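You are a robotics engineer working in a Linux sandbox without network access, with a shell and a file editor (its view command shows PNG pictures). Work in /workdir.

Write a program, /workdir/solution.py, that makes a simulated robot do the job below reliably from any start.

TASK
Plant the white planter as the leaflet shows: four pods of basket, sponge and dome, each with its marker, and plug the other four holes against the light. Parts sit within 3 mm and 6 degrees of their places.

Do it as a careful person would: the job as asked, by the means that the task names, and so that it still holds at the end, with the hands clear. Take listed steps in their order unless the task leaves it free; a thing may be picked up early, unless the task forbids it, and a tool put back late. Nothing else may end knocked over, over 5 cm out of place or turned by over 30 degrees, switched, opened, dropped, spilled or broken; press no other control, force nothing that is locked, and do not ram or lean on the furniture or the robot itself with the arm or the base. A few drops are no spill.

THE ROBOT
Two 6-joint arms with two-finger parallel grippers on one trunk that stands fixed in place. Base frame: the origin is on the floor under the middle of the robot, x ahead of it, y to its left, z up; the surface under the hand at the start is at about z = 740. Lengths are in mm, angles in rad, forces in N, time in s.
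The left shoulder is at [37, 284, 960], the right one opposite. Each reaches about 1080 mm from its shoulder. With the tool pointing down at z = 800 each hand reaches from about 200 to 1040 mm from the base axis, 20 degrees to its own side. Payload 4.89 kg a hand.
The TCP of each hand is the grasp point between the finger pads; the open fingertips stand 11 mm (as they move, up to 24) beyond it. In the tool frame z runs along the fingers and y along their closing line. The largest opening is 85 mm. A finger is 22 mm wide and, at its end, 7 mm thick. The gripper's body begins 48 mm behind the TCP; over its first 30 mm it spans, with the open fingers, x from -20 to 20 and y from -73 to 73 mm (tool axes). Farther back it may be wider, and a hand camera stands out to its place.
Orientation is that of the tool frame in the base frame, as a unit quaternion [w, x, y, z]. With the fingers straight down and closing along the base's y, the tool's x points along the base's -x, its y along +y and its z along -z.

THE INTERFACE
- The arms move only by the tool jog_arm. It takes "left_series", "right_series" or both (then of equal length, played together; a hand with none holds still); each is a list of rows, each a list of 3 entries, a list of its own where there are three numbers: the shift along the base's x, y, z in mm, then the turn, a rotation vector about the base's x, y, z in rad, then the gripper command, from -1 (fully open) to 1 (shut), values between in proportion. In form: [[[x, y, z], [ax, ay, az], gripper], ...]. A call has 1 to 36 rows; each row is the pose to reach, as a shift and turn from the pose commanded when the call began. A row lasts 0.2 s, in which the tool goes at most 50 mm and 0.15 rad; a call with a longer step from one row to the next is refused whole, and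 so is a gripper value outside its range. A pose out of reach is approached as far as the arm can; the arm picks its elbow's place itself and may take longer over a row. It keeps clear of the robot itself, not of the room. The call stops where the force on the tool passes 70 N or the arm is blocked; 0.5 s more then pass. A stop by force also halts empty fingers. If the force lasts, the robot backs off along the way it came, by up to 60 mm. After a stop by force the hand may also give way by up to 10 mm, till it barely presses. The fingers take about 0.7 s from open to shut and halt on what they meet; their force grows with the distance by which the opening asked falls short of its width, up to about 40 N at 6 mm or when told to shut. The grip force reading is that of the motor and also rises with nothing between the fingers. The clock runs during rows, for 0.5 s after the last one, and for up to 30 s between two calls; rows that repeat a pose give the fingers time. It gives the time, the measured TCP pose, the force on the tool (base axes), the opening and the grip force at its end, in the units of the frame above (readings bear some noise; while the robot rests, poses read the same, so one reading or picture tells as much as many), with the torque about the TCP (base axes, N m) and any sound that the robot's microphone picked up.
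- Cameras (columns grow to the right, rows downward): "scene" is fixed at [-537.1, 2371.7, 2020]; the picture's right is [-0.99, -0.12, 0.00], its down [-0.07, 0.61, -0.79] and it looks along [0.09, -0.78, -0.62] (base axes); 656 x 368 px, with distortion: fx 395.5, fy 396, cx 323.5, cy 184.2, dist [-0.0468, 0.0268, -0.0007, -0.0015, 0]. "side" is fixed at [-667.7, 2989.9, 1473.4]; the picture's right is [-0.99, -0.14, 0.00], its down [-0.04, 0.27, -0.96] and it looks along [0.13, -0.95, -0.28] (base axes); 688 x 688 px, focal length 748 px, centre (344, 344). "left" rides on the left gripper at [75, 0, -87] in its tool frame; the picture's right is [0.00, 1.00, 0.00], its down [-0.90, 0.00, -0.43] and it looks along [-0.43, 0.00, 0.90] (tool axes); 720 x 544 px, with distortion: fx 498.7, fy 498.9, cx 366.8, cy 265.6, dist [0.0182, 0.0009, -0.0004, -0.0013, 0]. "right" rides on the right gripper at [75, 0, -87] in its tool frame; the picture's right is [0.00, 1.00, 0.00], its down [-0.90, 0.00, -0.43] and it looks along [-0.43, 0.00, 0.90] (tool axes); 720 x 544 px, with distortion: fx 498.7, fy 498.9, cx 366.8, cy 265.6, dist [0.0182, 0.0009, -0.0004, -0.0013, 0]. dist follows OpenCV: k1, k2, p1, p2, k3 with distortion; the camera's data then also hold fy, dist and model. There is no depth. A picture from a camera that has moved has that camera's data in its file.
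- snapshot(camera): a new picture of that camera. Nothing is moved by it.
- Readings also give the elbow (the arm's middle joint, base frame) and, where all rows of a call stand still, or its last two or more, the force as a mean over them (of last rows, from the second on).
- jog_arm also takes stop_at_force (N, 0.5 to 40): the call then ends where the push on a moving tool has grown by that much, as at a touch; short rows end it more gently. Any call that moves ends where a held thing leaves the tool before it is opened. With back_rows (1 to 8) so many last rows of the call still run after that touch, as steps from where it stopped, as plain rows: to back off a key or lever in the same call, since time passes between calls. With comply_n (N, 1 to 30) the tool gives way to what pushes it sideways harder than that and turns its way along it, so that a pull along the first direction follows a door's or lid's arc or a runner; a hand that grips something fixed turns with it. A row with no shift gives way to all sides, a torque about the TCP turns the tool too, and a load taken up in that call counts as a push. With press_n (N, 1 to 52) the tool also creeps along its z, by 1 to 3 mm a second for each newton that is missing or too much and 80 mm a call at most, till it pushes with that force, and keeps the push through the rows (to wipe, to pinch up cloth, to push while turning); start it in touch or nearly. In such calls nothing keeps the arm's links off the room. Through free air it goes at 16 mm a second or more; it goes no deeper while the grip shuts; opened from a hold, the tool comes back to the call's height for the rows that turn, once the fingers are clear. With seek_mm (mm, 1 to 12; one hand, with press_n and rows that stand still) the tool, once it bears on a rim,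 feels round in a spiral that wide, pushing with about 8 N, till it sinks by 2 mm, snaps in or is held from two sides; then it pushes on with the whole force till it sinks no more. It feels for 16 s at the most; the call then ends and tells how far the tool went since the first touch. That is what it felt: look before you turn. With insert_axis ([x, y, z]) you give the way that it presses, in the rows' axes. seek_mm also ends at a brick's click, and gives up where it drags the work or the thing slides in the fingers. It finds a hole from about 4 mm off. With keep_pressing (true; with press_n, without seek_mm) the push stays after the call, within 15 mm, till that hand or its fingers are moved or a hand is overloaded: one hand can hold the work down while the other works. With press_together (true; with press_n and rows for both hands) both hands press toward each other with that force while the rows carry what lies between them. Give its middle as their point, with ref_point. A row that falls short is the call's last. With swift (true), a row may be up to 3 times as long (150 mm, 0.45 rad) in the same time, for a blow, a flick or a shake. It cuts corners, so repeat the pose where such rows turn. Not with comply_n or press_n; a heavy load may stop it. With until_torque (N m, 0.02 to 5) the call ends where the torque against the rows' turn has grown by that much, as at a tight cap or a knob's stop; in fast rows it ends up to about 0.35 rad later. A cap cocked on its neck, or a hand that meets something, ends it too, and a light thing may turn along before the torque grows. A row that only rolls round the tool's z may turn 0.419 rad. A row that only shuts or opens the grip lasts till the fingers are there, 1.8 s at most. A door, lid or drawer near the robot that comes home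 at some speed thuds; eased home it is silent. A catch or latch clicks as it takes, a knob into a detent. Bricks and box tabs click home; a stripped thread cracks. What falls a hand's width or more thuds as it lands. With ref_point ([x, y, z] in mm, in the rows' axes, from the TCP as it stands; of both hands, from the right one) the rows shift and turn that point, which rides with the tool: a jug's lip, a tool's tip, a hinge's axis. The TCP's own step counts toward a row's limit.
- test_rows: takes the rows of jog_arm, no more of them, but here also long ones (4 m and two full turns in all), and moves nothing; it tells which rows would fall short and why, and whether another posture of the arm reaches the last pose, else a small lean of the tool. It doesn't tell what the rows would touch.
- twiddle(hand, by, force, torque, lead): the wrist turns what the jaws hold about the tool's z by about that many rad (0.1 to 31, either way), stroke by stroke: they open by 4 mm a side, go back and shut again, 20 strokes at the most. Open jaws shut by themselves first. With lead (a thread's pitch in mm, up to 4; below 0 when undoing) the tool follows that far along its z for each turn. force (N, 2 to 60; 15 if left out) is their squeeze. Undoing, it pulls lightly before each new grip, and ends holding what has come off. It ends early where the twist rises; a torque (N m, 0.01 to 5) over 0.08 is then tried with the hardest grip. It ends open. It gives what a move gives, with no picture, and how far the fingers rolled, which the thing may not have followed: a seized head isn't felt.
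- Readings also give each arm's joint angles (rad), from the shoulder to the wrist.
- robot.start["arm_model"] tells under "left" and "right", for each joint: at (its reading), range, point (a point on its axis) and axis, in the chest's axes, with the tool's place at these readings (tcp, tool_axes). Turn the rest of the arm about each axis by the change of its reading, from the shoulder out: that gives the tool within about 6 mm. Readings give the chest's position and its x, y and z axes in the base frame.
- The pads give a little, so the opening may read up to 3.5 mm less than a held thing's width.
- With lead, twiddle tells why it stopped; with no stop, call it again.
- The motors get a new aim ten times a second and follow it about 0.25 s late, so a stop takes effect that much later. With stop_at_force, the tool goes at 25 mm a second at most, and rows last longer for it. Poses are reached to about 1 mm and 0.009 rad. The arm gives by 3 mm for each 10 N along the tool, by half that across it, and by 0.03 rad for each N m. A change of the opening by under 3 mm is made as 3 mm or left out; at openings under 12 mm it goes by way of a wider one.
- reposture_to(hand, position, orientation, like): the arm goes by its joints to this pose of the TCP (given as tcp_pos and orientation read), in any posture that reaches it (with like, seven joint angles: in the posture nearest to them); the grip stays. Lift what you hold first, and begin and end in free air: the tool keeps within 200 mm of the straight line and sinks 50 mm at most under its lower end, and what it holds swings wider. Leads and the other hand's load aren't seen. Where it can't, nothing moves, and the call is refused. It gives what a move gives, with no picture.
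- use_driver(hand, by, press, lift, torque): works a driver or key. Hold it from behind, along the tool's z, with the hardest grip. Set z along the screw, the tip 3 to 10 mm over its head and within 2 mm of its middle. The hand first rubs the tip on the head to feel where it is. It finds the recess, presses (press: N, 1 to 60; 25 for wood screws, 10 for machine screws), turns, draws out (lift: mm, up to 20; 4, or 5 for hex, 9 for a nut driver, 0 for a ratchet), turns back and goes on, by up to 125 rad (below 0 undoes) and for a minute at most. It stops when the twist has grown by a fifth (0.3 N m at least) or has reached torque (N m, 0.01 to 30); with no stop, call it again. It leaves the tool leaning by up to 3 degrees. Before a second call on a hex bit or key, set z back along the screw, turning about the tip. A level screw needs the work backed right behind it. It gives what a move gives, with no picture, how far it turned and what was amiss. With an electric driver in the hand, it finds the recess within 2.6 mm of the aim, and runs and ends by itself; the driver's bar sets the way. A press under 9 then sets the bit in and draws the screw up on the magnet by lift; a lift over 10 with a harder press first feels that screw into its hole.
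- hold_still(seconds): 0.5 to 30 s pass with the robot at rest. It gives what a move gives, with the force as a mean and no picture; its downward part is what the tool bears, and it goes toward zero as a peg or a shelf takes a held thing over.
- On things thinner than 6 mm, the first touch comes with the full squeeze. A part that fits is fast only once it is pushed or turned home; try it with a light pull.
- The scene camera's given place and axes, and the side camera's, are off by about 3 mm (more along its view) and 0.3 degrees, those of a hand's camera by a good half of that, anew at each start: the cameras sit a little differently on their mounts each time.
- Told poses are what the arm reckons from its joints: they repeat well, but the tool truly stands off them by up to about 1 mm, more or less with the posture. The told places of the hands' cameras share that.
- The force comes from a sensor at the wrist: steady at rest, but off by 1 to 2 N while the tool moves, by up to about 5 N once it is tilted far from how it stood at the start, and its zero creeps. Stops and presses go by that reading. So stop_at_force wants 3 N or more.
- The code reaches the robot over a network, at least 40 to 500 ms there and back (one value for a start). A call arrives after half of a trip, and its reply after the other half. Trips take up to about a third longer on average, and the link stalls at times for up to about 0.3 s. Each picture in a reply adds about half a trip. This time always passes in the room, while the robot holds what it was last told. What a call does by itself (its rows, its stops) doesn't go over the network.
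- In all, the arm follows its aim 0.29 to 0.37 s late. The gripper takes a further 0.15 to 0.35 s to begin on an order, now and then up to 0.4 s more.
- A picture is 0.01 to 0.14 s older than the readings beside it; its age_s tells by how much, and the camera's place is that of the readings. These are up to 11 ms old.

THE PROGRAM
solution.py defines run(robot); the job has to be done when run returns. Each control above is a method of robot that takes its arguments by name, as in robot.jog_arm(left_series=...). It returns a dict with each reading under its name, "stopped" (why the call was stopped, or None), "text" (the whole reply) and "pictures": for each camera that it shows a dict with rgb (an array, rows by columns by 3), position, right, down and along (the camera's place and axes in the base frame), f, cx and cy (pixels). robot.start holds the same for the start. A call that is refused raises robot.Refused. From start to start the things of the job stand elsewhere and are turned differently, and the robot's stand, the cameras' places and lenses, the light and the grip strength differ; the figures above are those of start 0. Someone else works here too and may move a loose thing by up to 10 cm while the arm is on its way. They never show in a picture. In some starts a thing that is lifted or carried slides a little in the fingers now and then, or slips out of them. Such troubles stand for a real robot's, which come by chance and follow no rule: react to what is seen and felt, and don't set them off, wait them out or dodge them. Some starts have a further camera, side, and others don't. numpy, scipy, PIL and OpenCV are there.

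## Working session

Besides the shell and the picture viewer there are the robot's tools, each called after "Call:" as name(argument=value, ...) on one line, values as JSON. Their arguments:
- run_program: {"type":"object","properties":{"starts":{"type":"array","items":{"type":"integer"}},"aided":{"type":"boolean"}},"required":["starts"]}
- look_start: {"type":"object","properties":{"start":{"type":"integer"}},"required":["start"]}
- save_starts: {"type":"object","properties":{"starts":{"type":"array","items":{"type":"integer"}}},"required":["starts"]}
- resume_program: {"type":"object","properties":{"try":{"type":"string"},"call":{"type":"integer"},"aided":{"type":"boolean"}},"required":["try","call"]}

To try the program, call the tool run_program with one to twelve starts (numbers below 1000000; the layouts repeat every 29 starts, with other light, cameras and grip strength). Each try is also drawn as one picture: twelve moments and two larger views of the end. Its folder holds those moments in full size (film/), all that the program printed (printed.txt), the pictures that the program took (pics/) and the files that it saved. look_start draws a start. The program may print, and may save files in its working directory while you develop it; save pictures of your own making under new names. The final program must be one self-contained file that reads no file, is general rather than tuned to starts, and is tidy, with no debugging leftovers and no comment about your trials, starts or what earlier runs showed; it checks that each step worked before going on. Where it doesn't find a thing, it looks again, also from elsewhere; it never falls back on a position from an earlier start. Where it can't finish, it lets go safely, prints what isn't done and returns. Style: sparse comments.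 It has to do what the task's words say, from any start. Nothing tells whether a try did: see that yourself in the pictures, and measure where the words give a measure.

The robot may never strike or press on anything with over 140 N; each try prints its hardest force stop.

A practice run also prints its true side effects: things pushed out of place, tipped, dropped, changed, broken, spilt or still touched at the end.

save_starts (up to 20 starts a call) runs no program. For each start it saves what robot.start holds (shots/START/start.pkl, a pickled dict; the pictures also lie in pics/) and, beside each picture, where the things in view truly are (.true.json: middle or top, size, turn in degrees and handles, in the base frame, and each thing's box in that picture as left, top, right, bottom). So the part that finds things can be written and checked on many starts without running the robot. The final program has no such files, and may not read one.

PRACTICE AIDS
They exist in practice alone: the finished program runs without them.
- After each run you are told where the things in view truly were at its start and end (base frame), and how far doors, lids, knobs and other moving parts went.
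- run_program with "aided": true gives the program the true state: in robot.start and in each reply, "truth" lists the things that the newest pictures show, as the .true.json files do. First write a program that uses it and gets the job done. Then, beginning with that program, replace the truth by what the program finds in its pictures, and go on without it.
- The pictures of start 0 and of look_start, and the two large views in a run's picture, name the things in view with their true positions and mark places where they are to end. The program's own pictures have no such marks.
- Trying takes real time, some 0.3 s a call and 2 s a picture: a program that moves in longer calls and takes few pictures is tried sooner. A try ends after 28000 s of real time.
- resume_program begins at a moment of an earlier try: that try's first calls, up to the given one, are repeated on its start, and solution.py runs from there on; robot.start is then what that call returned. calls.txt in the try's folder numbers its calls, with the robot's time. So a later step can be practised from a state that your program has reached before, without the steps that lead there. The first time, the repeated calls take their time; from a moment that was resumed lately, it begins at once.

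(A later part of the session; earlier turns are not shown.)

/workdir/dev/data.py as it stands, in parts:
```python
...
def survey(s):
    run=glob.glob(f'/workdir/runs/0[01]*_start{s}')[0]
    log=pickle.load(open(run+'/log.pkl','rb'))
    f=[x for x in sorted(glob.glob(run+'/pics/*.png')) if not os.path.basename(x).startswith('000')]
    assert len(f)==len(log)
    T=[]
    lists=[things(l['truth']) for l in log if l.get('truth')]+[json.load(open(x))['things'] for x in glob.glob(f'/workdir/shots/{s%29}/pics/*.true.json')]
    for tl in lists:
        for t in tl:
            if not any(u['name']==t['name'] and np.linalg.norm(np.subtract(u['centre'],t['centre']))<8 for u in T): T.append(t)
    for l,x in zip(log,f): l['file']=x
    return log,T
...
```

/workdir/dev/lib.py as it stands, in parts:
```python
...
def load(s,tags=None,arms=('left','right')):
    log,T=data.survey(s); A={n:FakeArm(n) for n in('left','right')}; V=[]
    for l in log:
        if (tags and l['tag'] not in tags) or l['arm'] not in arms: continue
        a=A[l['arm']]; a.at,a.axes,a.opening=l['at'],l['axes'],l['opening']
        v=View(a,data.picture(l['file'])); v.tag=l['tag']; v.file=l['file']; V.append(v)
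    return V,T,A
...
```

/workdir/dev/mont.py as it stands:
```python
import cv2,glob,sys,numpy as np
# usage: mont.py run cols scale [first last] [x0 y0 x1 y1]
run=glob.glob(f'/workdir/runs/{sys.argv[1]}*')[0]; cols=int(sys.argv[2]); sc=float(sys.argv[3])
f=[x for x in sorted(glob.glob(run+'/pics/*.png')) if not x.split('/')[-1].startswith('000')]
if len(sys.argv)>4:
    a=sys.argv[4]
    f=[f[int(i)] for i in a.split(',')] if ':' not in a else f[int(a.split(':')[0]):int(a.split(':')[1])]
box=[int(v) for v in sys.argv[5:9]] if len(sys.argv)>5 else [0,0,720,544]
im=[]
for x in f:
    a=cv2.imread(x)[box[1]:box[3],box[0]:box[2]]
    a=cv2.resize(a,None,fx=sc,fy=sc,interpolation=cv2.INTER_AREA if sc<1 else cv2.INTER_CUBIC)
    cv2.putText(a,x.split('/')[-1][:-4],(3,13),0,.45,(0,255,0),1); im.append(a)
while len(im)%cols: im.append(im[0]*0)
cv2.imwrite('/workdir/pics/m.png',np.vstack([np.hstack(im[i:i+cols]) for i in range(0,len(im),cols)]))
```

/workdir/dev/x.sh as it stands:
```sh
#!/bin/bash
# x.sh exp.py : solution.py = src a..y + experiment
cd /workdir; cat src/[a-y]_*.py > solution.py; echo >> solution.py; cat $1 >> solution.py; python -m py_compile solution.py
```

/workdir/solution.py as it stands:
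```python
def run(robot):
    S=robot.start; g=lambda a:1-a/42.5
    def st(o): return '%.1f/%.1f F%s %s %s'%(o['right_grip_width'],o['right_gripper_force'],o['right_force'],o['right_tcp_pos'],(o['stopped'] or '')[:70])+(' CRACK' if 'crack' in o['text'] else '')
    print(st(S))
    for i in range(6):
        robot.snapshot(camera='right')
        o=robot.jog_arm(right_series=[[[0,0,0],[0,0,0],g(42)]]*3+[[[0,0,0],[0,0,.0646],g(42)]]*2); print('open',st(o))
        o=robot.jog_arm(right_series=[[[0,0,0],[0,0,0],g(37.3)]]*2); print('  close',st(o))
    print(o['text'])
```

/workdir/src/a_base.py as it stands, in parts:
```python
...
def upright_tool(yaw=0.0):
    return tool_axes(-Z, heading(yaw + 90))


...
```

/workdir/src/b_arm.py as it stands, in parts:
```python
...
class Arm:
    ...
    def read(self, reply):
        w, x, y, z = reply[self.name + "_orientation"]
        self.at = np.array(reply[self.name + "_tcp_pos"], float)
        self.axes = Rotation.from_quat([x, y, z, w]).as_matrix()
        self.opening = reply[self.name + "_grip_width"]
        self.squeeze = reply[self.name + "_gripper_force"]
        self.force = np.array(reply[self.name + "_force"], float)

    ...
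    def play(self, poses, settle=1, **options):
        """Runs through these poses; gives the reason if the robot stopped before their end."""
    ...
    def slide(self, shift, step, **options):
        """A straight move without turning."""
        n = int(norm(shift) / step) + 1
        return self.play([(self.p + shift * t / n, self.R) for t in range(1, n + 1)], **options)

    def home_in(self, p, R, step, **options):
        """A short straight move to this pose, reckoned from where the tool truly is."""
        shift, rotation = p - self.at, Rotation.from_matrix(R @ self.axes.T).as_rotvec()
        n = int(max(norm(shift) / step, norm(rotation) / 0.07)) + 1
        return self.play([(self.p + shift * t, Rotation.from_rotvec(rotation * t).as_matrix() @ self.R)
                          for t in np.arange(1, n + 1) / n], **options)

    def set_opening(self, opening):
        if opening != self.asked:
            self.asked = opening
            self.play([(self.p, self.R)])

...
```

Call:
resume_program(try="runs/017_start2", call=13, aided=true)

```text
start 2: the program ran to its end; ended at 44 s after 18 calls; force stops 0; side effects: none; picture: runs/018_start2/film.png
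truly, at the start (base frame, mm): white planter middle [505.0, -2.0, 787.0], turned -65.0 degrees; pod basket middle [398.0, 217.0, 773.0], turned -112.0 degrees; sown peat sponge middle [370.0, 308.0, 768.0], turned -43.0 degrees; pod basket middle [473.0, 251.0, 773.0], turned -90.0 degrees; sown peat sponge middle [473.0, 326.0, 768.0], turned -90.0 degrees; pod basket middle [550.0, 285.0, 773.0], turned 76.0 degrees; sown peat sponge middle [538.0, 386.0, 750.0], turned 19.0 degrees; pod dome middle [540.0, -245.0, 765.0], turned -86.0 degrees; hole plug middle [545.0, -318.0, 759.0], turned -36.0 degrees; thyme marker middle [549.0, -384.0, 794.0], turned -86.0 degrees; pod basket middle [617.0, 251.0, 773.0], turned -90.0 degrees; sown peat sponge middle [617.0, 326.0, 768.0], turned -90.0 degrees; pod dome middle [611.0, -240.0, 765.0], turned -86.0 degrees; hole plug middle [616.0, -313.0, 759.0], turned -11.0 degrees; mint marker middle [621.0, -380.0, 794.0], turned -86.0 degrees; dome board middle [508.0, -312.0, 759.0], turned -86.0 degrees
truly, at the end (base frame, mm): white planter middle [505.0, -2.0, 787.0], turned -65.0 degrees; pod basket middle [398.0, 217.0, 773.0], turned -112.0 degrees; sown peat sponge middle [370.0, 308.0, 768.0], turned -43.0 degrees; hole plug middle [401.0, -327.0, 759.0], turned -86.0 degrees; pod basket middle [473.0, 251.0, 773.0], turned -90.0 degrees; sown peat sponge middle [473.0, 326.0, 768.0], turned -90.0 degrees; pod dome middle [468.0, -250.0, 765.0], turned -87.0 degrees; hole plug middle [473.0, -323.0, 759.0], turned -61.0 degrees; pod basket middle [550.0, 285.0, 773.0], turned 76.0 degrees; sown peat sponge middle [538.0, 386.0, 750.0], turned 19.0 degrees; pod dome middle [540.0, -245.0, 765.0], turned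 -86.0 degrees; hole plug middle [545.0, -318.0, 759.0], turned -36.0 degrees; pod basket middle [617.0, 251.0, 773.0], turned -90.0 degrees; sown peat sponge middle [617.0, 326.0, 768.0], turned -90.0 degrees; dome board middle [508.0, -312.0, 759.0], turned -86.0 degrees; basket board middle [509.0, 286.0, 752.0], turned -90.0 degrees
37.9/1.1 F[0.0, 0.4, 0.0] [468.1, -250.1, 775.9] 
open 41.5/0.0 F[0.1, 0.3, 0.2] [468.1, -250.1, 775.9] 
  close 39.1/0.0 F[0.5, -0.1, 0.3] [468.1, -250.1, 776.3] stopped in row 2 (right hand): the held thing left the tool; the comma
open 42.5/0.0 F[0.5, 0.1, 0.5] [468.1, -250.1, 776.3] 
  close 37.2/0.1 F[0.3, 0.4, 0.5] [468.1, -250.1, 776.3] 
open 42.5/0.1 F[0.3, 0.3, 0.1] [468.1, -250.1, 776.3] 
  close 37.2/0.1 F[0.0, 0.2, 0.0] [468.1, -250.1, 776.3] 
open 42.5/0.0 F[0.2, 0.4, -0.1] [468.2, -250.1, 776.4] 
  close 37.2/0.1 F[0.3, 0.4, 0.0] [468.2, -250.1, 776.4] 
open 42.5/0.1 F[0.0, 0.1, 0.4] [468.1, -250.1, 776.4] 
  close 37.2/0.1 F[-0.1, -0.3, 0.3] [468.1, -250.1, 776.4] 
open 42.5/0.1 F[0.5, 0.1, 0.6] [468.2, -250.1, 776.4] 
  close 37.2/0.0 F[0.1, 0.3, 0.1] [468.1, -250.1, 776.4] 
time: 44.1
left_tcp_pos: [556.2, 220.5, 1102.1]
left_orientation: [0.001, 0.0, 1.0, 0.0]
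left_force: [0.9, -0.1, 0.1]
left_mean force: [0.63, -0.22, 0.06]
left_torque: [0.02, 0.11, 0.0]
left_grip_width: 85.2
left_gripper_force: 0.1
left_joint angles: [0.129, 0.065, 0.0, 1.609, 1.676, 1.571, 0.129]
left_elbow: [85.9, 410.0, 1384.0]
right_tcp_pos: [468.1, -250.1, 776.4]
right_orientation: [0.0, 0.056, 0.998, 0.0]
right_force: [0.1, 0.3, 0.1]
right_mean force: [0.31, 0.06, 0.23]
right_torque: [-0.05, 0.0, -0.01]
right_grip_width: 37.2
right_gripper_force: 0.0
right_joint angles: [0.087, 0.323, 0.0, 2.323, 2.646, 1.571, 0.199]
right_elbow: [194.0, -401.2, 1362.9]
right joints allow a turn about the tool's z of: [2.793, -3.142]
chest position: [-0.2, 0.0, 959.9]
chest axes: [[1.0, 0.0, 0.0], [0.0, 1.0, 0.0], [0.0, 0.0, 1.0]]
```

```bash
cd /workdir && python dev/mont.py 018 2 2.2 1,4 220 150 520 400
```

```text
(no output)
```

View /workdir/pics/m.png

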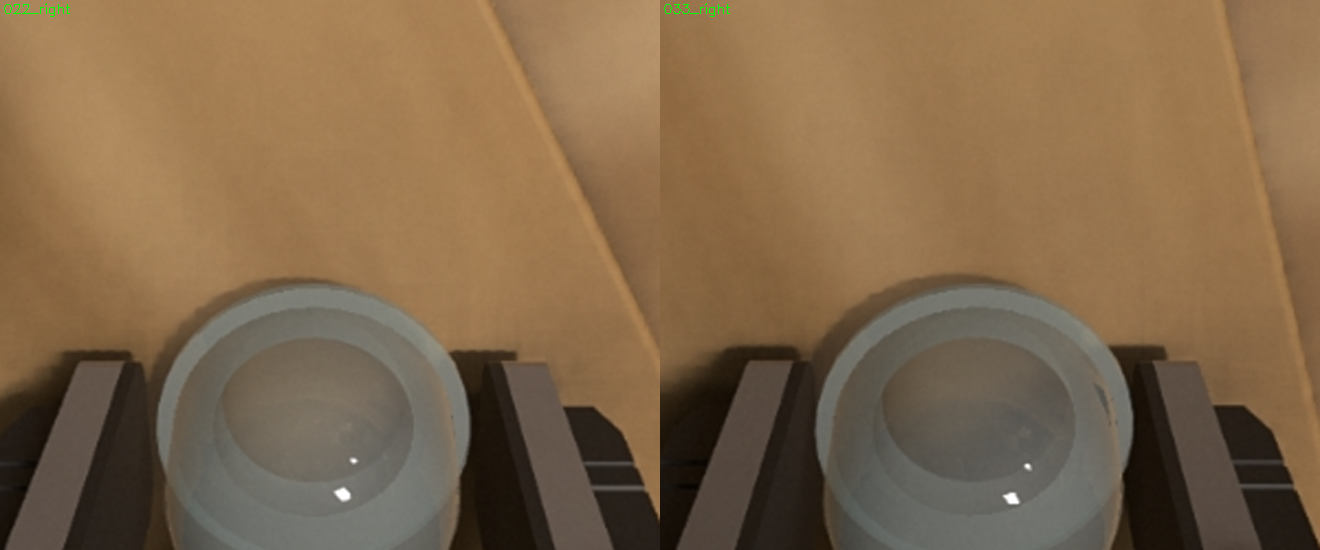

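```bash
cd /workdir && cat > dev/pics.py <<'E'
import cv2,glob,sys,numpy as np
# pics.py run cols scale calls(comma) [x0 y0 x1 y1]; calls = call numbers of snapshots (nth snapshot matched through log)
import pickle
run=glob.glob(f'/workdir/runs/{sys.argv[1]}*')[0]; cols=int(sys.argv[2]); sc=float(sys.argv[3])
F=sorted([x for x in glob.glob(run+'/pics/*.png') if not x.split('/')[-1].startswith('000')],key=lambda x:int(x.split('/')[-1].split('_')[0]))
N={int(x.split('/')[-1].split('_')[0]):x for x in F}
box=[int(v) for v in sys.argv[5:9]] if len(sys.argv)>5 else [0,0,720,544]
im=[]
for c in sys.argv[4].split(','):
    x=N[max(n for n in N if n<=int(c))]
    a=cv2.imread(x)[box[1]:box[3],box[0]:box[2]]
    a=cv2.resize(a,None,fx=sc,fy=sc,interpolation=cv2.INTER_AREA if sc<1 else cv2.INTER_CUBIC)
    cv2.putText(a,x.split('/')[-1][:-4],(3,13),0,.45,(0,255,0),1); im.append(a)
while len(im)%cols: im.append(im[0]*0)
cv2.imwrite('/workdir/pics/m.png',np.vstack([np.hstack(im[i:i+cols]) for i in range(0,len(im),cols)]))
E
ls runs/014_start0/pics | head -12 | tr '\n' ' '; ls runs/014_start0/pics | wc -l; ls runs/018_start2/pics | tr '\n' ' '; python dev/pics.py 014 3 1.5 50,130,216,524,556,972 220 130 520 430
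```

```text
000_left.json 000_left.png 000_right.json 000_right.png 000_scene.json 000_scene.png 000_side.json 000_side.png 002_right.json 002_right.png 004_right.json 004_right.png 752
018_right.json 018_right.png 022_right.json 022_right.png 026_right.json 026_right.png 029_right.json 029_right.png 033_right.json 033_right.png 036_right.json 036_right.png 
```

View /workdir/pics/m.png

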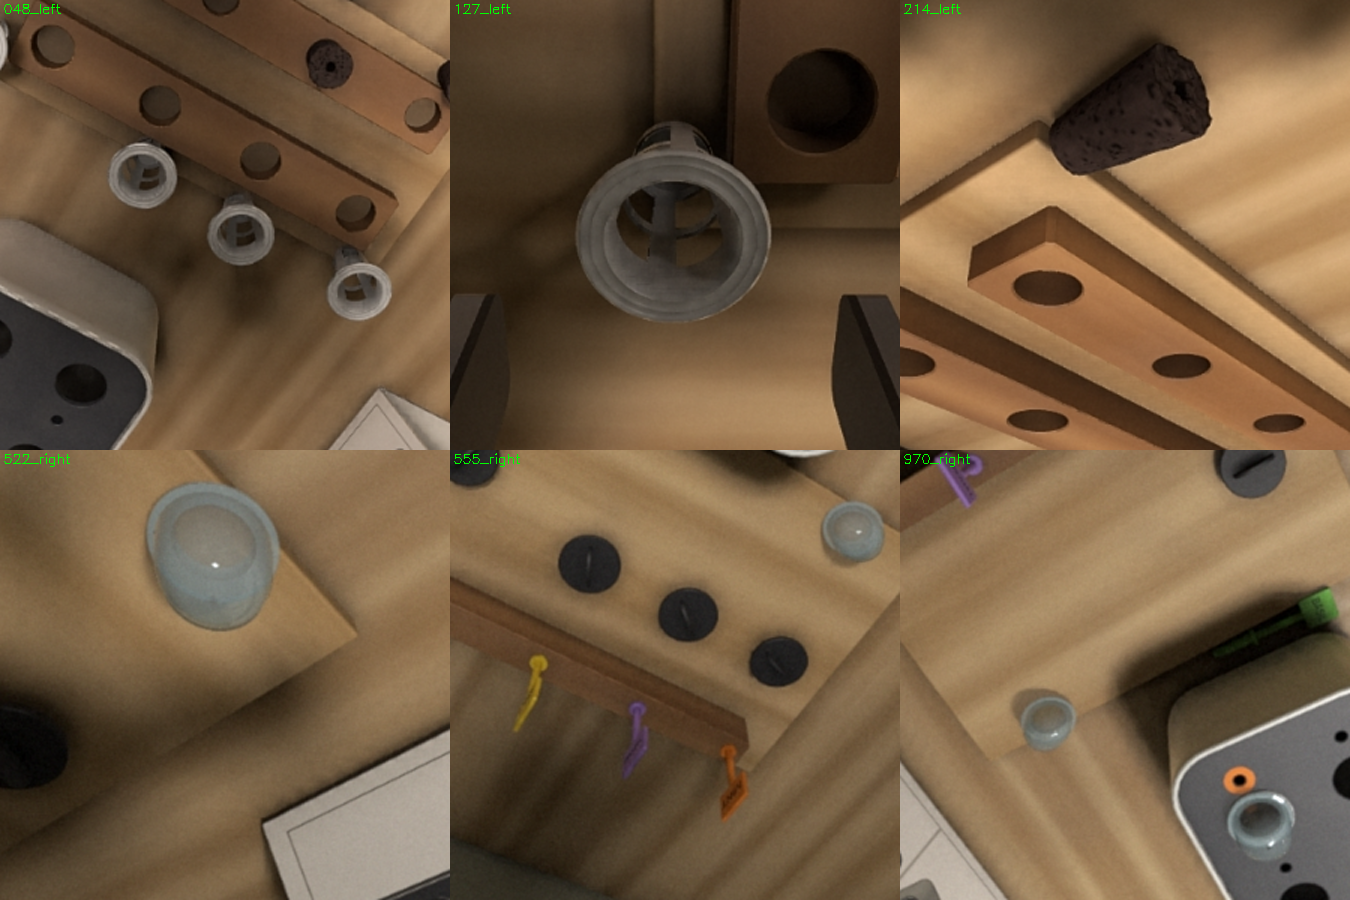

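```bash
cd /workdir && python - <<'E'
s=open('dev/pics.py').read()
s=s.replace("N={int(x.split('/')[-1].split('_')[0]):x for x in F}","L=pickle.load(open(run+'/log.pkl','rb')); N=dict(zip([i for i,l in enumerate(L) if l[0]=='snapshot'],F))")
s=s.replace("cv2.putText(a,x.split('/')[-1][:-4]","cv2.putText(a,c")
open('dev/pics.py','w').write(s)
E
python dev/pics.py 014 3 1.5 50,130,216,524,556,972 220 130 520 430
```

```text
(no output)
```

View /workdir/pics/m.png

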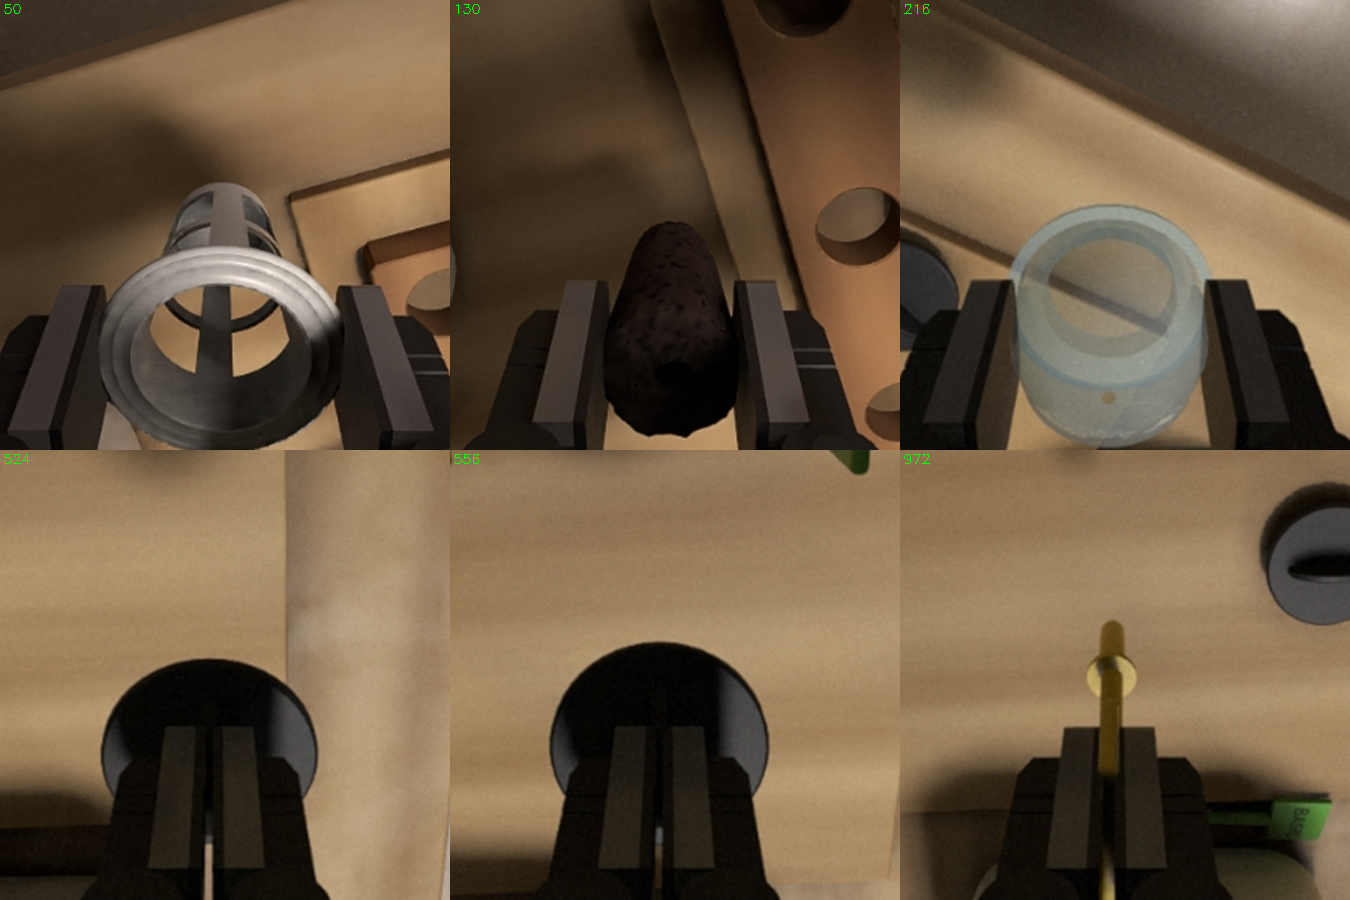

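```bash
cd /workdir && cat > dev/e_dome.py <<'E'
def run(robot):
    arm=Arm(robot,'right')
    arm.play(arm.way(arm.p,arm.R,np.array([560,-280,1100.]),upright_tool()))
    T=robot.snapshot(camera='right')['truth']; T=T['things'] if isinstance(T,dict) else T
    last={}
    f=robot.jog_arm
    class R:
        def jog_arm(s,**k):
            o=f(**k); last['o']=o; return o
    arm.robot=R()
    for k,t in enumerate([t for t in T if t['name']=='pod dome' and t['tilt']<2 and t['centre'][2]>763]):
        ask=[37.3,36.5,37.3,36.5][k]
        c=np.array(t['centre'])
        arm.set_opening(46.)
        arm.play(arm.way(arm.p,arm.R,c+80*Z,upright_tool(-25)),settle=2)
        arm.home_in(c+12*Z,upright_tool(-25),8,settle=2)
        arm.slide(-9*Z,0.7,stop_at_force=3)
        out=['touch %.1f F%.1f'%(arm.at[2]-c[2]+16,arm.force[2])]
        arm.slide(1.5*Z,2,settle=2); out.append('%.1f F%.1f'%(arm.at[2]-c[2]+16,arm.force[2])); p=arm.p
        for i in range(30):
            arm.asked=42.; arm.play([(p,arm.R)]*4+[(p,upright_tool(-25+1.7*i))])
            if 'crack' in last['o']['text']: out.append('OPEN!'); break
            arm.set_opening(ask)
            c='crack' in last['o']['text']
            out.append('%.1f/%.0f%s%s'%(arm.opening,arm.squeeze,'!' if c else '','s' if last['o']['stopped'] else ''))
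            if c: break
        print(ask,t['centre'],t['yaw'],' '.join(out))
        arm.set_opening(46.); arm.slide(70*Z,20)
E
dev/x.sh dev/e_dome.py
```

```text
(no output)
```

Call:
run_program(starts=[1,2], aided=true)

```text
start 1: the program ran to its end; ended at 194 s after 99 calls; force stops 0; side effects: pl dome broken; pl dome broken; picture: runs/019_start1/film.png
truly, at the start (base frame, mm): white planter middle [546.0, 10.0, 787.0], turned -81.0 degrees; pod basket middle [359.0, 188.0, 755.0], turned -42.0 degrees; sown peat sponge middle [449.0, 360.0, 768.0], turned -55.0 degrees; pod basket middle [473.0, 251.0, 773.0], turned -90.0 degrees; sown peat sponge middle [488.0, 382.0, 750.0], turned -157.0 degrees; pod dome middle [479.0, -260.0, 765.0], turned -91.0 degrees; pod basket middle [545.0, 251.0, 773.0], turned -90.0 degrees; sown peat sponge middle [545.0, 326.0, 768.0], turned -90.0 degrees; pod dome middle [551.0, -233.0, 765.0], turned -69.0 degrees; hole plug middle [549.0, -334.0, 759.0], turned -41.0 degrees; thyme marker middle [547.0, -401.0, 794.0], turned -91.0 degrees; pod basket middle [617.0, 251.0, 773.0], turned -90.0 degrees; sown peat sponge middle [617.0, 326.0, 768.0], turned -90.0 degrees; pod dome middle [623.0, -263.0, 765.0], turned -91.0 degrees; hole plug middle [621.0, -336.0, 759.0], turned -16.0 degrees; mint marker middle [619.0, -403.0, 794.0], turned -91.0 degrees
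truly, at the end (base frame, mm): white planter middle [546.0, 10.0, 787.0], turned -81.0 degrees; pod basket middle [359.0, 188.0, 755.0], turned -42.0 degrees; sown peat sponge middle [449.0, 360.0, 768.0], turned -55.0 degrees; pod basket middle [473.0, 251.0, 773.0], turned -90.0 degrees; sown peat sponge middle [488.0, 382.0, 750.0], turned -157.0 degrees; pod dome middle [453.0, -264.0, 765.0], turned -106.0 degrees; pod basket middle [545.0, 251.0, 773.0], turned -90.0 degrees; sown peat sponge middle [545.0, 326.0, 768.0], turned -90.0 degrees; pod dome middle [551.0, -233.0, 765.0], turned -68.0 degrees; hole plug middle [549.0, -334.0, 759.0], turned -41.0 degrees; thyme marker middle [547.0, -401.0, 794.0], turned -91.0 degrees; pod basket middle [617.0, 251.0, 773.0], turned -90.0 degrees; sown peat sponge middle [617.0, 326.0, 768.0], turned -90.0 degrees; pod dome middle [623.0, -263.0, 765.0], turned -91.0 degrees; hole plug middle [621.0, -336.0, 759.0], turned -16.0 degrees; mint marker middle [619.0, -403.0, 794.0], turned -91.0 degrees
37.3 [479.0, -260.0, 765.0] -91.0 touch 27.7 F0.7 28.6 F0.3 37.2/0 37.2/0 37.2/0 37.2/0 37.5/0 37.5/0 37.5/0 37.5/0 37.5/0 37.5/0 37.5/0 37.5/0 37.5/0 37.5/0 37.5/0 37.5/0 37.5/0 37.5/0 37.5/0 37.5/0 37.5/0 37.5/0 37.5/0 37.5/0 37.5/0 37.5/0 37.5/0 37.5/0 37.5/0 37.5/0
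36.5 [551.0, -233.0, 765.0] -69.0 touch 21.3 F0.8 22.6 F0.1 37.5/3 37.5/4 37.5/4 37.2/5 37.5/3 37.2/3 37.2/1!s
37.3 [623.0, -263.0, 765.0] -91.0 touch 21.4 F0.2 22.6 F-0.5 38.1/2 37.2/0!s

start 2: the program ran to its end; ended at 276 s after 147 calls; force stops 0; side effects: pl dome broken; picture: runs/019_start2/film.png
truly, at the start (base frame, mm): white planter middle [505.0, -2.0, 787.0], turned -65.0 degrees; pod basket middle [398.0, 217.0, 773.0], turned -112.0 degrees; sown peat sponge middle [370.0, 308.0, 768.0], turned -43.0 degrees; pod basket middle [473.0, 251.0, 773.0], turned -90.0 degrees; sown peat sponge middle [473.0, 326.0, 768.0], turned -90.0 degrees; pod basket middle [550.0, 285.0, 773.0], turned 76.0 degrees; sown peat sponge middle [538.0, 386.0, 750.0], turned 19.0 degrees; pod dome middle [540.0, -245.0, 765.0], turned -86.0 degrees; hole plug middle [545.0, -318.0, 759.0], turned -36.0 degrees; thyme marker middle [549.0, -384.0, 794.0], turned -86.0 degrees; pod basket middle [617.0, 251.0, 773.0], turned -90.0 degrees; sown peat sponge middle [617.0, 326.0, 768.0], turned -90.0 degrees; pod dome middle [611.0, -240.0, 765.0], turned -86.0 degrees; hole plug middle [616.0, -313.0, 759.0], turned -11.0 degrees; mint marker middle [621.0, -380.0, 794.0], turned -86.0 degrees; dome board middle [508.0, -312.0, 759.0], turned -86.0 degrees
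truly, at the end (base frame, mm): white planter middle [505.0, -2.0, 787.0], turned -65.0 degrees; pod basket middle [398.0, 217.0, 773.0], turned -112.0 degrees; sown peat sponge middle [370.0, 308.0, 768.0], turned -43.0 degrees; pod basket middle [473.0, 251.0, 773.0], turned -90.0 degrees; sown peat sponge middle [473.0, 326.0, 768.0], turned -90.0 degrees; pod basket middle [550.0, 285.0, 773.0], turned 76.0 degrees; sown peat sponge middle [538.0, 386.0, 750.0], turned 19.0 degrees; pod dome middle [540.0, -245.0, 765.0], turned -87.0 degrees; hole plug middle [545.0, -318.0, 759.0], turned -36.0 degrees; pod basket middle [617.0, 251.0, 773.0], turned -90.0 degrees; sown peat sponge middle [617.0, 326.0, 768.0], turned -90.0 degrees; pod dome middle [611.0, -240.0, 765.0], turned -86.0 degrees; hole plug middle [616.0, -313.0, 759.0], turned -11.0 degrees; mint marker middle [621.0, -380.0, 794.0], turned -86.0 degrees; dome board middle [508.0, -312.0, 759.0], turned -86.0 degrees; planting leaflet middle [831.0, -28.0, 873.0], turned -84.0 degrees
37.3 [468.0, -250.0, 765.0] -86.0 touch 21.6 F0.5 22.5 F0.2 37.9/1 40.3/0s 37.7/0 37.7/0 37.7/0 37.7/0 37.9/0 37.9/0 37.9/0 37.9/0 37.9/0 37.9/0 37.9/0 37.9/1 37.2/0 37.2/0 37.7/1 37.7/0 37.7/1 37.7/0 37.7/0 37.7/0 37.7/0 37.7/0 37.7/0 37.7/0 37.7/0 37.7/0 37.9/0 37.9/0
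36.5 [540.0, -245.0, 765.0] -86.0 touch 21.9 F0.9 22.7 F0.2 36.7/1s 37.9/2 37.9/2 37.9/2 37.9/2 37.9/3 37.9/3 37.9/2 37.7/2 37.7/1 37.2/2 37.7/2 37.7/2 37.7/2 37.7/2 37.9/3 37.9/2 37.9/2 37.9/2 37.9/2 37.9/2 37.7/2 37.7/2 37.2/1 37.7/2 37.7/2 37.7/2 37.7/3 37.9/3 37.9/2
37.3 [611.0, -240.0, 765.0] -86.0 touch 21.8 F0.9 22.9 F0.2 37.9/1 37.9/2 37.9/0!s
```

```bash
cd /workdir && python dev/pics.py 014 3 2.2 273,293,313 265 130 465 330; python - <<'E'
import pickle
L=pickle.load(open('/workdir/runs/014_start0/log.pkl','rb'))
print(L[278][2]['text'][:700]); print(L[278][2]['stopped'])
print([t for t in L[273][2]['truth'] if 'dome' in t['name']] if isinstance(L[273][2]['truth'],list) else L[273][2]['truth'])
print([t for t in L[293][2]['truth'] if 'dome' in t['name']] if isinstance(L[273][2]['truth'],list) else L[293][2]['truth'])
E
```

```text
time: 602.9
left_tcp_pos: [420.1, 419.6, 1120.1]
left_orientation: [0.003, 0.0, 1.0, 0.002]
left_force: [-0.2, 0.5, -0.8]
left_mean force: [-0.15, 0.45, -0.6]
left_torque: [-0.06, -0.04, 0.01]
left_grip_width: 84.9
left_gripper_force: 0.1
left_joint angles: [-0.38, -0.384, 0.0, 1.936, 1.559, 1.573, -0.379]
left_elbow: [-84.7, 353.9, 1354.1]
right_tcp_pos: [753.5, -213.0, 783.0]
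right_orientation: [-0.003, 0.002, 1.0, 0.002]
right_force: [1.0, 0.1, -0.4]
right_mean force: [0.93, 0.01, -0.22]
right_torque: [-0.01, 0.15, 0.0]
right_grip_width: 32.1
right_gripper_force: 0.2
right_joint angles: [0.103, 0.782, 0.0, 1.436, 2.213, 1.567, 0.106]
right_elbow: [357.1, -382.0, 1262.1]
right joints allow
stopped in row 2 (right hand): the held thing left the tool; the commanded pose is now the measured one
[{'name': 'pod dome', 'centre': [589.0, -50.0, 844.0], 'size': [39.0, 39.0, 32.0], 'yaw': 74.0, 'tilt': 0, 'foot_top_z': [828.0, 860.0]}, {'name': 'pod dome', 'centre': [656.0, 18.0, 844.0], 'size': [39.0, 39.0, 32.0], 'yaw': -48.0, 'tilt': 0, 'foot_top_z': [828.0, 860.0]}, {'name': 'pod dome', 'centre': [752.0, -212.0, 765.0], 'size': [39.0, 39.0, 32.0], 'yaw': -13.0, 'tilt': 0, 'foot_top_z': [749.0, 781.0]}, {'name': 'dome board', 'centre': [659.0, -309.0, 759.0], 'size': [210.0, 300.0, 39.0], 'yaw': -90.0, 'tilt': 0, 'foot_top_z': [740.0, 779.0]}]
[{'name': 'pod dome', 'centre': [589.0, -50.0, 844.0], 'size': [39.0, 39.0, 32.0], 'yaw': 74.0, 'tilt': 0, 'foot_top_z': [828.0, 860.0]}, {'name': 'pod dome', 'centre': [656.0, 18.0, 844.0], 'size': [39.0, 39.0, 32.0], 'yaw': -48.0, 'tilt': 0, 'foot_top_z': [828.0, 860.0]}, {'name': 'pod dome', 'centre': [752.0, -213.0, 765.0], 'size': [39.0, 39.0, 32.0], 'yaw': -13.0, 'tilt': 0, 'foot_top_z': [749.0, 781.0]}, {'name': 'dome board', 'centre': [659.0, -309.0, 759.0], 'size': [210.0, 300.0, 39.0], 'yaw': -90.0, 'tilt': 0, 'foot_top_z': [740.0, 779.0]}]
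```

View /workdir/pics/m.png

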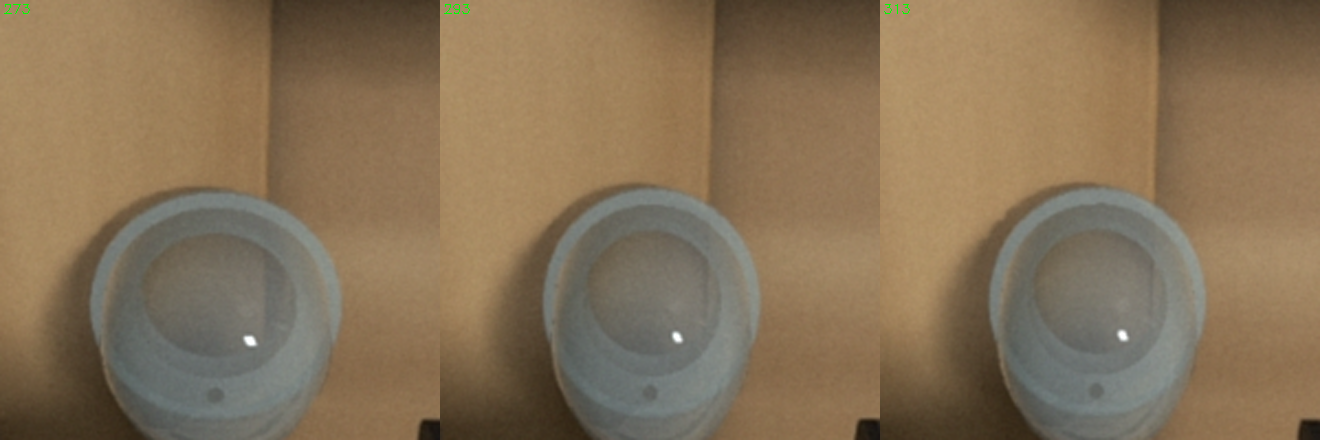

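```bash
cd /workdir && cat > dev/e_dome.py <<'E'
def run(robot):
    arm=Arm(robot,'right')
    arm.play(arm.way(arm.p,arm.R,np.array([560,-280,1100.]),upright_tool()))
    T=robot.snapshot(camera='right')['truth']; T=T['things'] if isinstance(T,dict) else T
    last={}
    f=robot.jog_arm
    class R:
        snapshot=robot.snapshot
        def jog_arm(s,**k):
            o=f(**k); last['o']=o; return o
    arm.robot=R()
    def gap():
        g=robot.snapshot(camera='right')['pictures']['right']['rgb'][325:335,250:490].astype(float).mean((0,2))
        d=np.gradient(cv2.GaussianBlur(g[None],(0,0),1)[0]); e=[]
        for sg,a,b in((1,20,100),(-1,140,220)):
            i=a+np.argmax(sg*d[a:b]); w=np.maximum(sg*d[i-2:i+3],0)**2; e.append(w@np.arange(i-2,i+3)/w.sum())
        return (e[1]-e[0])*0.25
    D=[t for t in T if t['name']=='pod dome' and t['tilt']<2]
    arm.play(arm.way(arm.p,arm.R,np.array([520,-150,900.]),upright_tool()))
    out=[]
    for a in np.arange(34.6,31.9,-0.2):
        arm.set_opening(40.); arm.set_opening(a); out.append('%.1f:%.1f(%.2f)'%(a,arm.opening,gap()))
    print(' '.join(out)); out=[]
    for a in (40,33.5,33,32.5,32,31.5,31,30.5,30,33.2,30.2,31.2,32.2,33.2,34.2):
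        arm.set_opening(a); out.append('%.1f:%.1f(%.2f)'%(a,arm.opening,gap()))
    print(' '.join(out))
    for k,t in enumerate(D):
        c=np.array(t['centre']); ask=[32.5,31.8,32.5,31.][k]
        arm.set_opening(40.); arm.set_opening(ask)
        arm.play(arm.way(arm.p,arm.R,c+80*Z,upright_tool()),settle=2)
        arm.home_in(c+(23.4+15)*Z,upright_tool(),8,settle=2)
        out=['%.1f'%arm.opening]
        for i in range(10):
            s=arm.slide(-2*Z,0.7,stop_at_force=3)
            out.append('z%.1f %.1f/%.1f F%.1f%s%s'%(arm.at[2]-23.4-c[2],arm.opening,arm.squeeze,arm.force[2],'s' if s else '','!' if 'crack' in last['o']['text'] else ''))
            if arm.force[2]>7: break
        arm.slide(25*Z,3); out.append('up %.1f/%.1f'%(arm.opening,arm.squeeze)); arm.slide(-23*Z,3)
        print(ask,t['centre'],' | '.join(out))
        arm.set_opening(46.); arm.slide(70*Z,20)
E
dev/x.sh dev/e_dome.py
```

```text
(no output)
```

Call:
run_program(starts=[1], aided=true)

```text
start 1: the program ran to its end; ended at 172 s after 129 calls; force stops 0; side effects: none; picture: runs/020_start1/film.png
truly, at the start (base frame, mm): white planter middle [546.0, 10.0, 787.0], turned -81.0 degrees; pod basket middle [359.0, 188.0, 755.0], turned -42.0 degrees; sown peat sponge middle [449.0, 360.0, 768.0], turned -55.0 degrees; pod basket middle [473.0, 251.0, 773.0], turned -90.0 degrees; sown peat sponge middle [488.0, 382.0, 750.0], turned -157.0 degrees; pod dome middle [479.0, -260.0, 765.0], turned -91.0 degrees; pod basket middle [545.0, 251.0, 773.0], turned -90.0 degrees; sown peat sponge middle [545.0, 326.0, 768.0], turned -90.0 degrees; pod dome middle [551.0, -233.0, 765.0], turned -69.0 degrees; hole plug middle [549.0, -334.0, 759.0],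 turned -41.0 degrees; thyme marker middle [547.0, -401.0, 794.0], turned -91.0 degrees; pod basket middle [617.0, 251.0, 773.0], turned -90.0 degrees; sown peat sponge middle [617.0, 326.0, 768.0], turned -90.0 degrees; pod dome middle [623.0, -263.0, 765.0], turned -91.0 degrees; hole plug middle [621.0, -336.0, 759.0], turned -16.0 degrees; mint marker middle [619.0, -403.0, 794.0], turned -91.0 degrees
truly, at the end (base frame, mm): white planter middle [546.0, 10.0, 787.0], turned -81.0 degrees; pod basket middle [359.0, 188.0, 755.0], turned -42.0 degrees; sown peat sponge middle [449.0, 360.0, 768.0], turned -55.0 degrees; pod basket middle [473.0, 251.0, 773.0], turned -90.0 degrees; sown peat sponge middle [488.0, 382.0, 750.0], turned -157.0 degrees; pod dome middle [479.0, -261.0, 765.0], turned -91.0 degrees; pod basket middle [545.0, 251.0, 773.0], turned -90.0 degrees; sown peat sponge middle [545.0, 326.0, 768.0], turned -90.0 degrees; pod dome middle [551.0, -233.0, 765.0], turned -69.0 degrees; hole plug middle [549.0, -334.0, 759.0], turned -41.0 degrees; thyme marker middle [547.0, -401.0, 794.0], turned -91.0 degrees; pod basket middle [617.0, 251.0, 773.0], turned -90.0 degrees; sown peat sponge middle [617.0, 326.0, 768.0], turned -90.0 degrees; pod dome middle [623.0, -263.0, 765.0], turned -92.0 degrees; hole plug middle [621.0, -336.0, 759.0], turned -16.0 degrees; mint marker middle [619.0, -403.0, 794.0], turned -91.0 degrees
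34.6:34.4(32.57) 34.4:34.4(42.06) 34.2:34.4(42.07) 34.0:34.4(42.07) 33.8:34.4(42.07) 33.6:33.3(40.98) 33.4:33.3(40.99) 33.2:33.3(40.99) 33.0:33.3(40.99) 32.8:33.3(40.98) 32.6:32.5(39.99) 32.4:32.5(39.99) 32.2:32.5(39.98) 32.0:32.5(39.99)
40.0:40.3(38.44) 33.5:33.3(41.00) 33.0:33.3(40.99) 32.5:33.3(41.00) 32.0:33.3(41.00) 31.5:33.3(41.00) 31.0:30.5(47.37) 30.5:30.5(47.36) 30.0:30.5(47.35) 33.2:33.3(41.00) 30.2:30.5(47.36) 31.2:30.5(47.36) 32.2:33.3(41.00) 33.2:33.3(41.00) 34.2:33.3(40.99)
32.5 [479.0, -260.0, 765.0] 32.5 | z12.7 32.5/0.0 F0.2 | z11.0 32.5/0.1 F0.2 | z9.0 32.5/0.1 F0.5 | z6.9 32.5/0.0 F0.2 | z5.0 32.5/0.1 F0.5 | z3.3 32.5/0.1 F1.3 | z2.4 32.8/0.3 F1.2s | z2.2 32.8/1.6 F0.7s | z2.0 32.8/1.5 F0.7s | z1.9 32.8/1.7 F0.4s | up 32.8/1.5
31.8 [551.0, -233.0, 765.0] 31.6 | z13.2 31.6/0.0 F0.2 | z10.9 31.6/0.0 F0.6 | z9.0 31.6/0.0 F0.6 | z7.2 31.6/0.1 F0.5 | z5.1 31.6/0.0 F0.7 | z3.6 31.9/0.4 F1.8 | z2.7 32.5/2.1 F3.9 | z2.5 32.5/1.5 F1.6s | z2.5 32.5/2.2 F1.2s | z2.5 32.5/1.8 F0.6s | up 32.5/1.6
32.5 [623.0, -263.0, 765.0] 31.9 | z13.7 31.9/0.1 F0.4 | z11.0 31.9/0.1 F-0.1 | z9.3 31.9/0.1 F0.0 | z7.6 31.9/0.1 F-0.2 | z5.6 31.9/0.1 F-0.1 | z3.5 31.9/0.3 F0.8 | z2.9 32.5/1.0 F0.9s | z2.7 32.8/0.6 F0.2s | z2.5 32.8/1.8 F0.4s | z2.4 32.8/1.3 F0.6s | up 32.8/1.3
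```

```bash
cd /workdir && cat > dev/e_dome.py <<'E'
def run(robot):
    arm=Arm(robot,'right')
    arm.play(arm.way(arm.p,arm.R,np.array([560,-280,1100.]),upright_tool()))
    T=robot.snapshot(camera='right')['truth']; T=T['things'] if isinstance(T,dict) else T
    last={'crack':0}
    f=robot.jog_arm
    class R:
        def jog_arm(s,**k):
            o=f(**k); last['crack']+='crack' in o['text']; return o
    arm.robot=R()
    D=[t for t in T if t['name']=='pod dome' and t['tilt']<2]
    for k,t in enumerate(D):
        c=np.array(t['centre']); out=[]; last['crack']=0
        arm.play(arm.way(arm.p,arm.R,c+80*Z,upright_tool()),settle=2)
        for i in range(9):
            ask=[32.5,31.6,32.2][i%3]; R0=upright_tool(-20+5*i); step=[0.8,1.5,3][i//3]
            arm.home_in(c+(23.4+17)*Z,R0,8,settle=2); arm.set_opening(ask); w0=arm.opening
            arm.home_in(c+(23.4+7)*Z,R0,5,settle=0)
            s=arm.home_in(c+(23.4-5.5)*Z,R0,step,stop_at_force=10)
            o='%.1f>z%.1f %.1f/%.1f F%.1f%s'%(w0,arm.at[2]-23.4-c[2],arm.opening,arm.squeeze,arm.force[2],'s' if s else '')
            p=arm.p; s=arm.play([(p+d*Z,arm.R) for d in (3,10,25,50,70,50,25,10,5,2,0.5)])
            out.append(o+' up%.1f/%.1f%s%s'%(arm.opening,arm.squeeze,'s' if s else '','!'*last['crack']))
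            arm.set_opening(42.)
            if last['crack']: break
        print(t['centre'],' | '.join(out))
        arm.slide(70*Z,20)
E
dev/x.sh dev/e_dome.py
```

```text
(no output)
```

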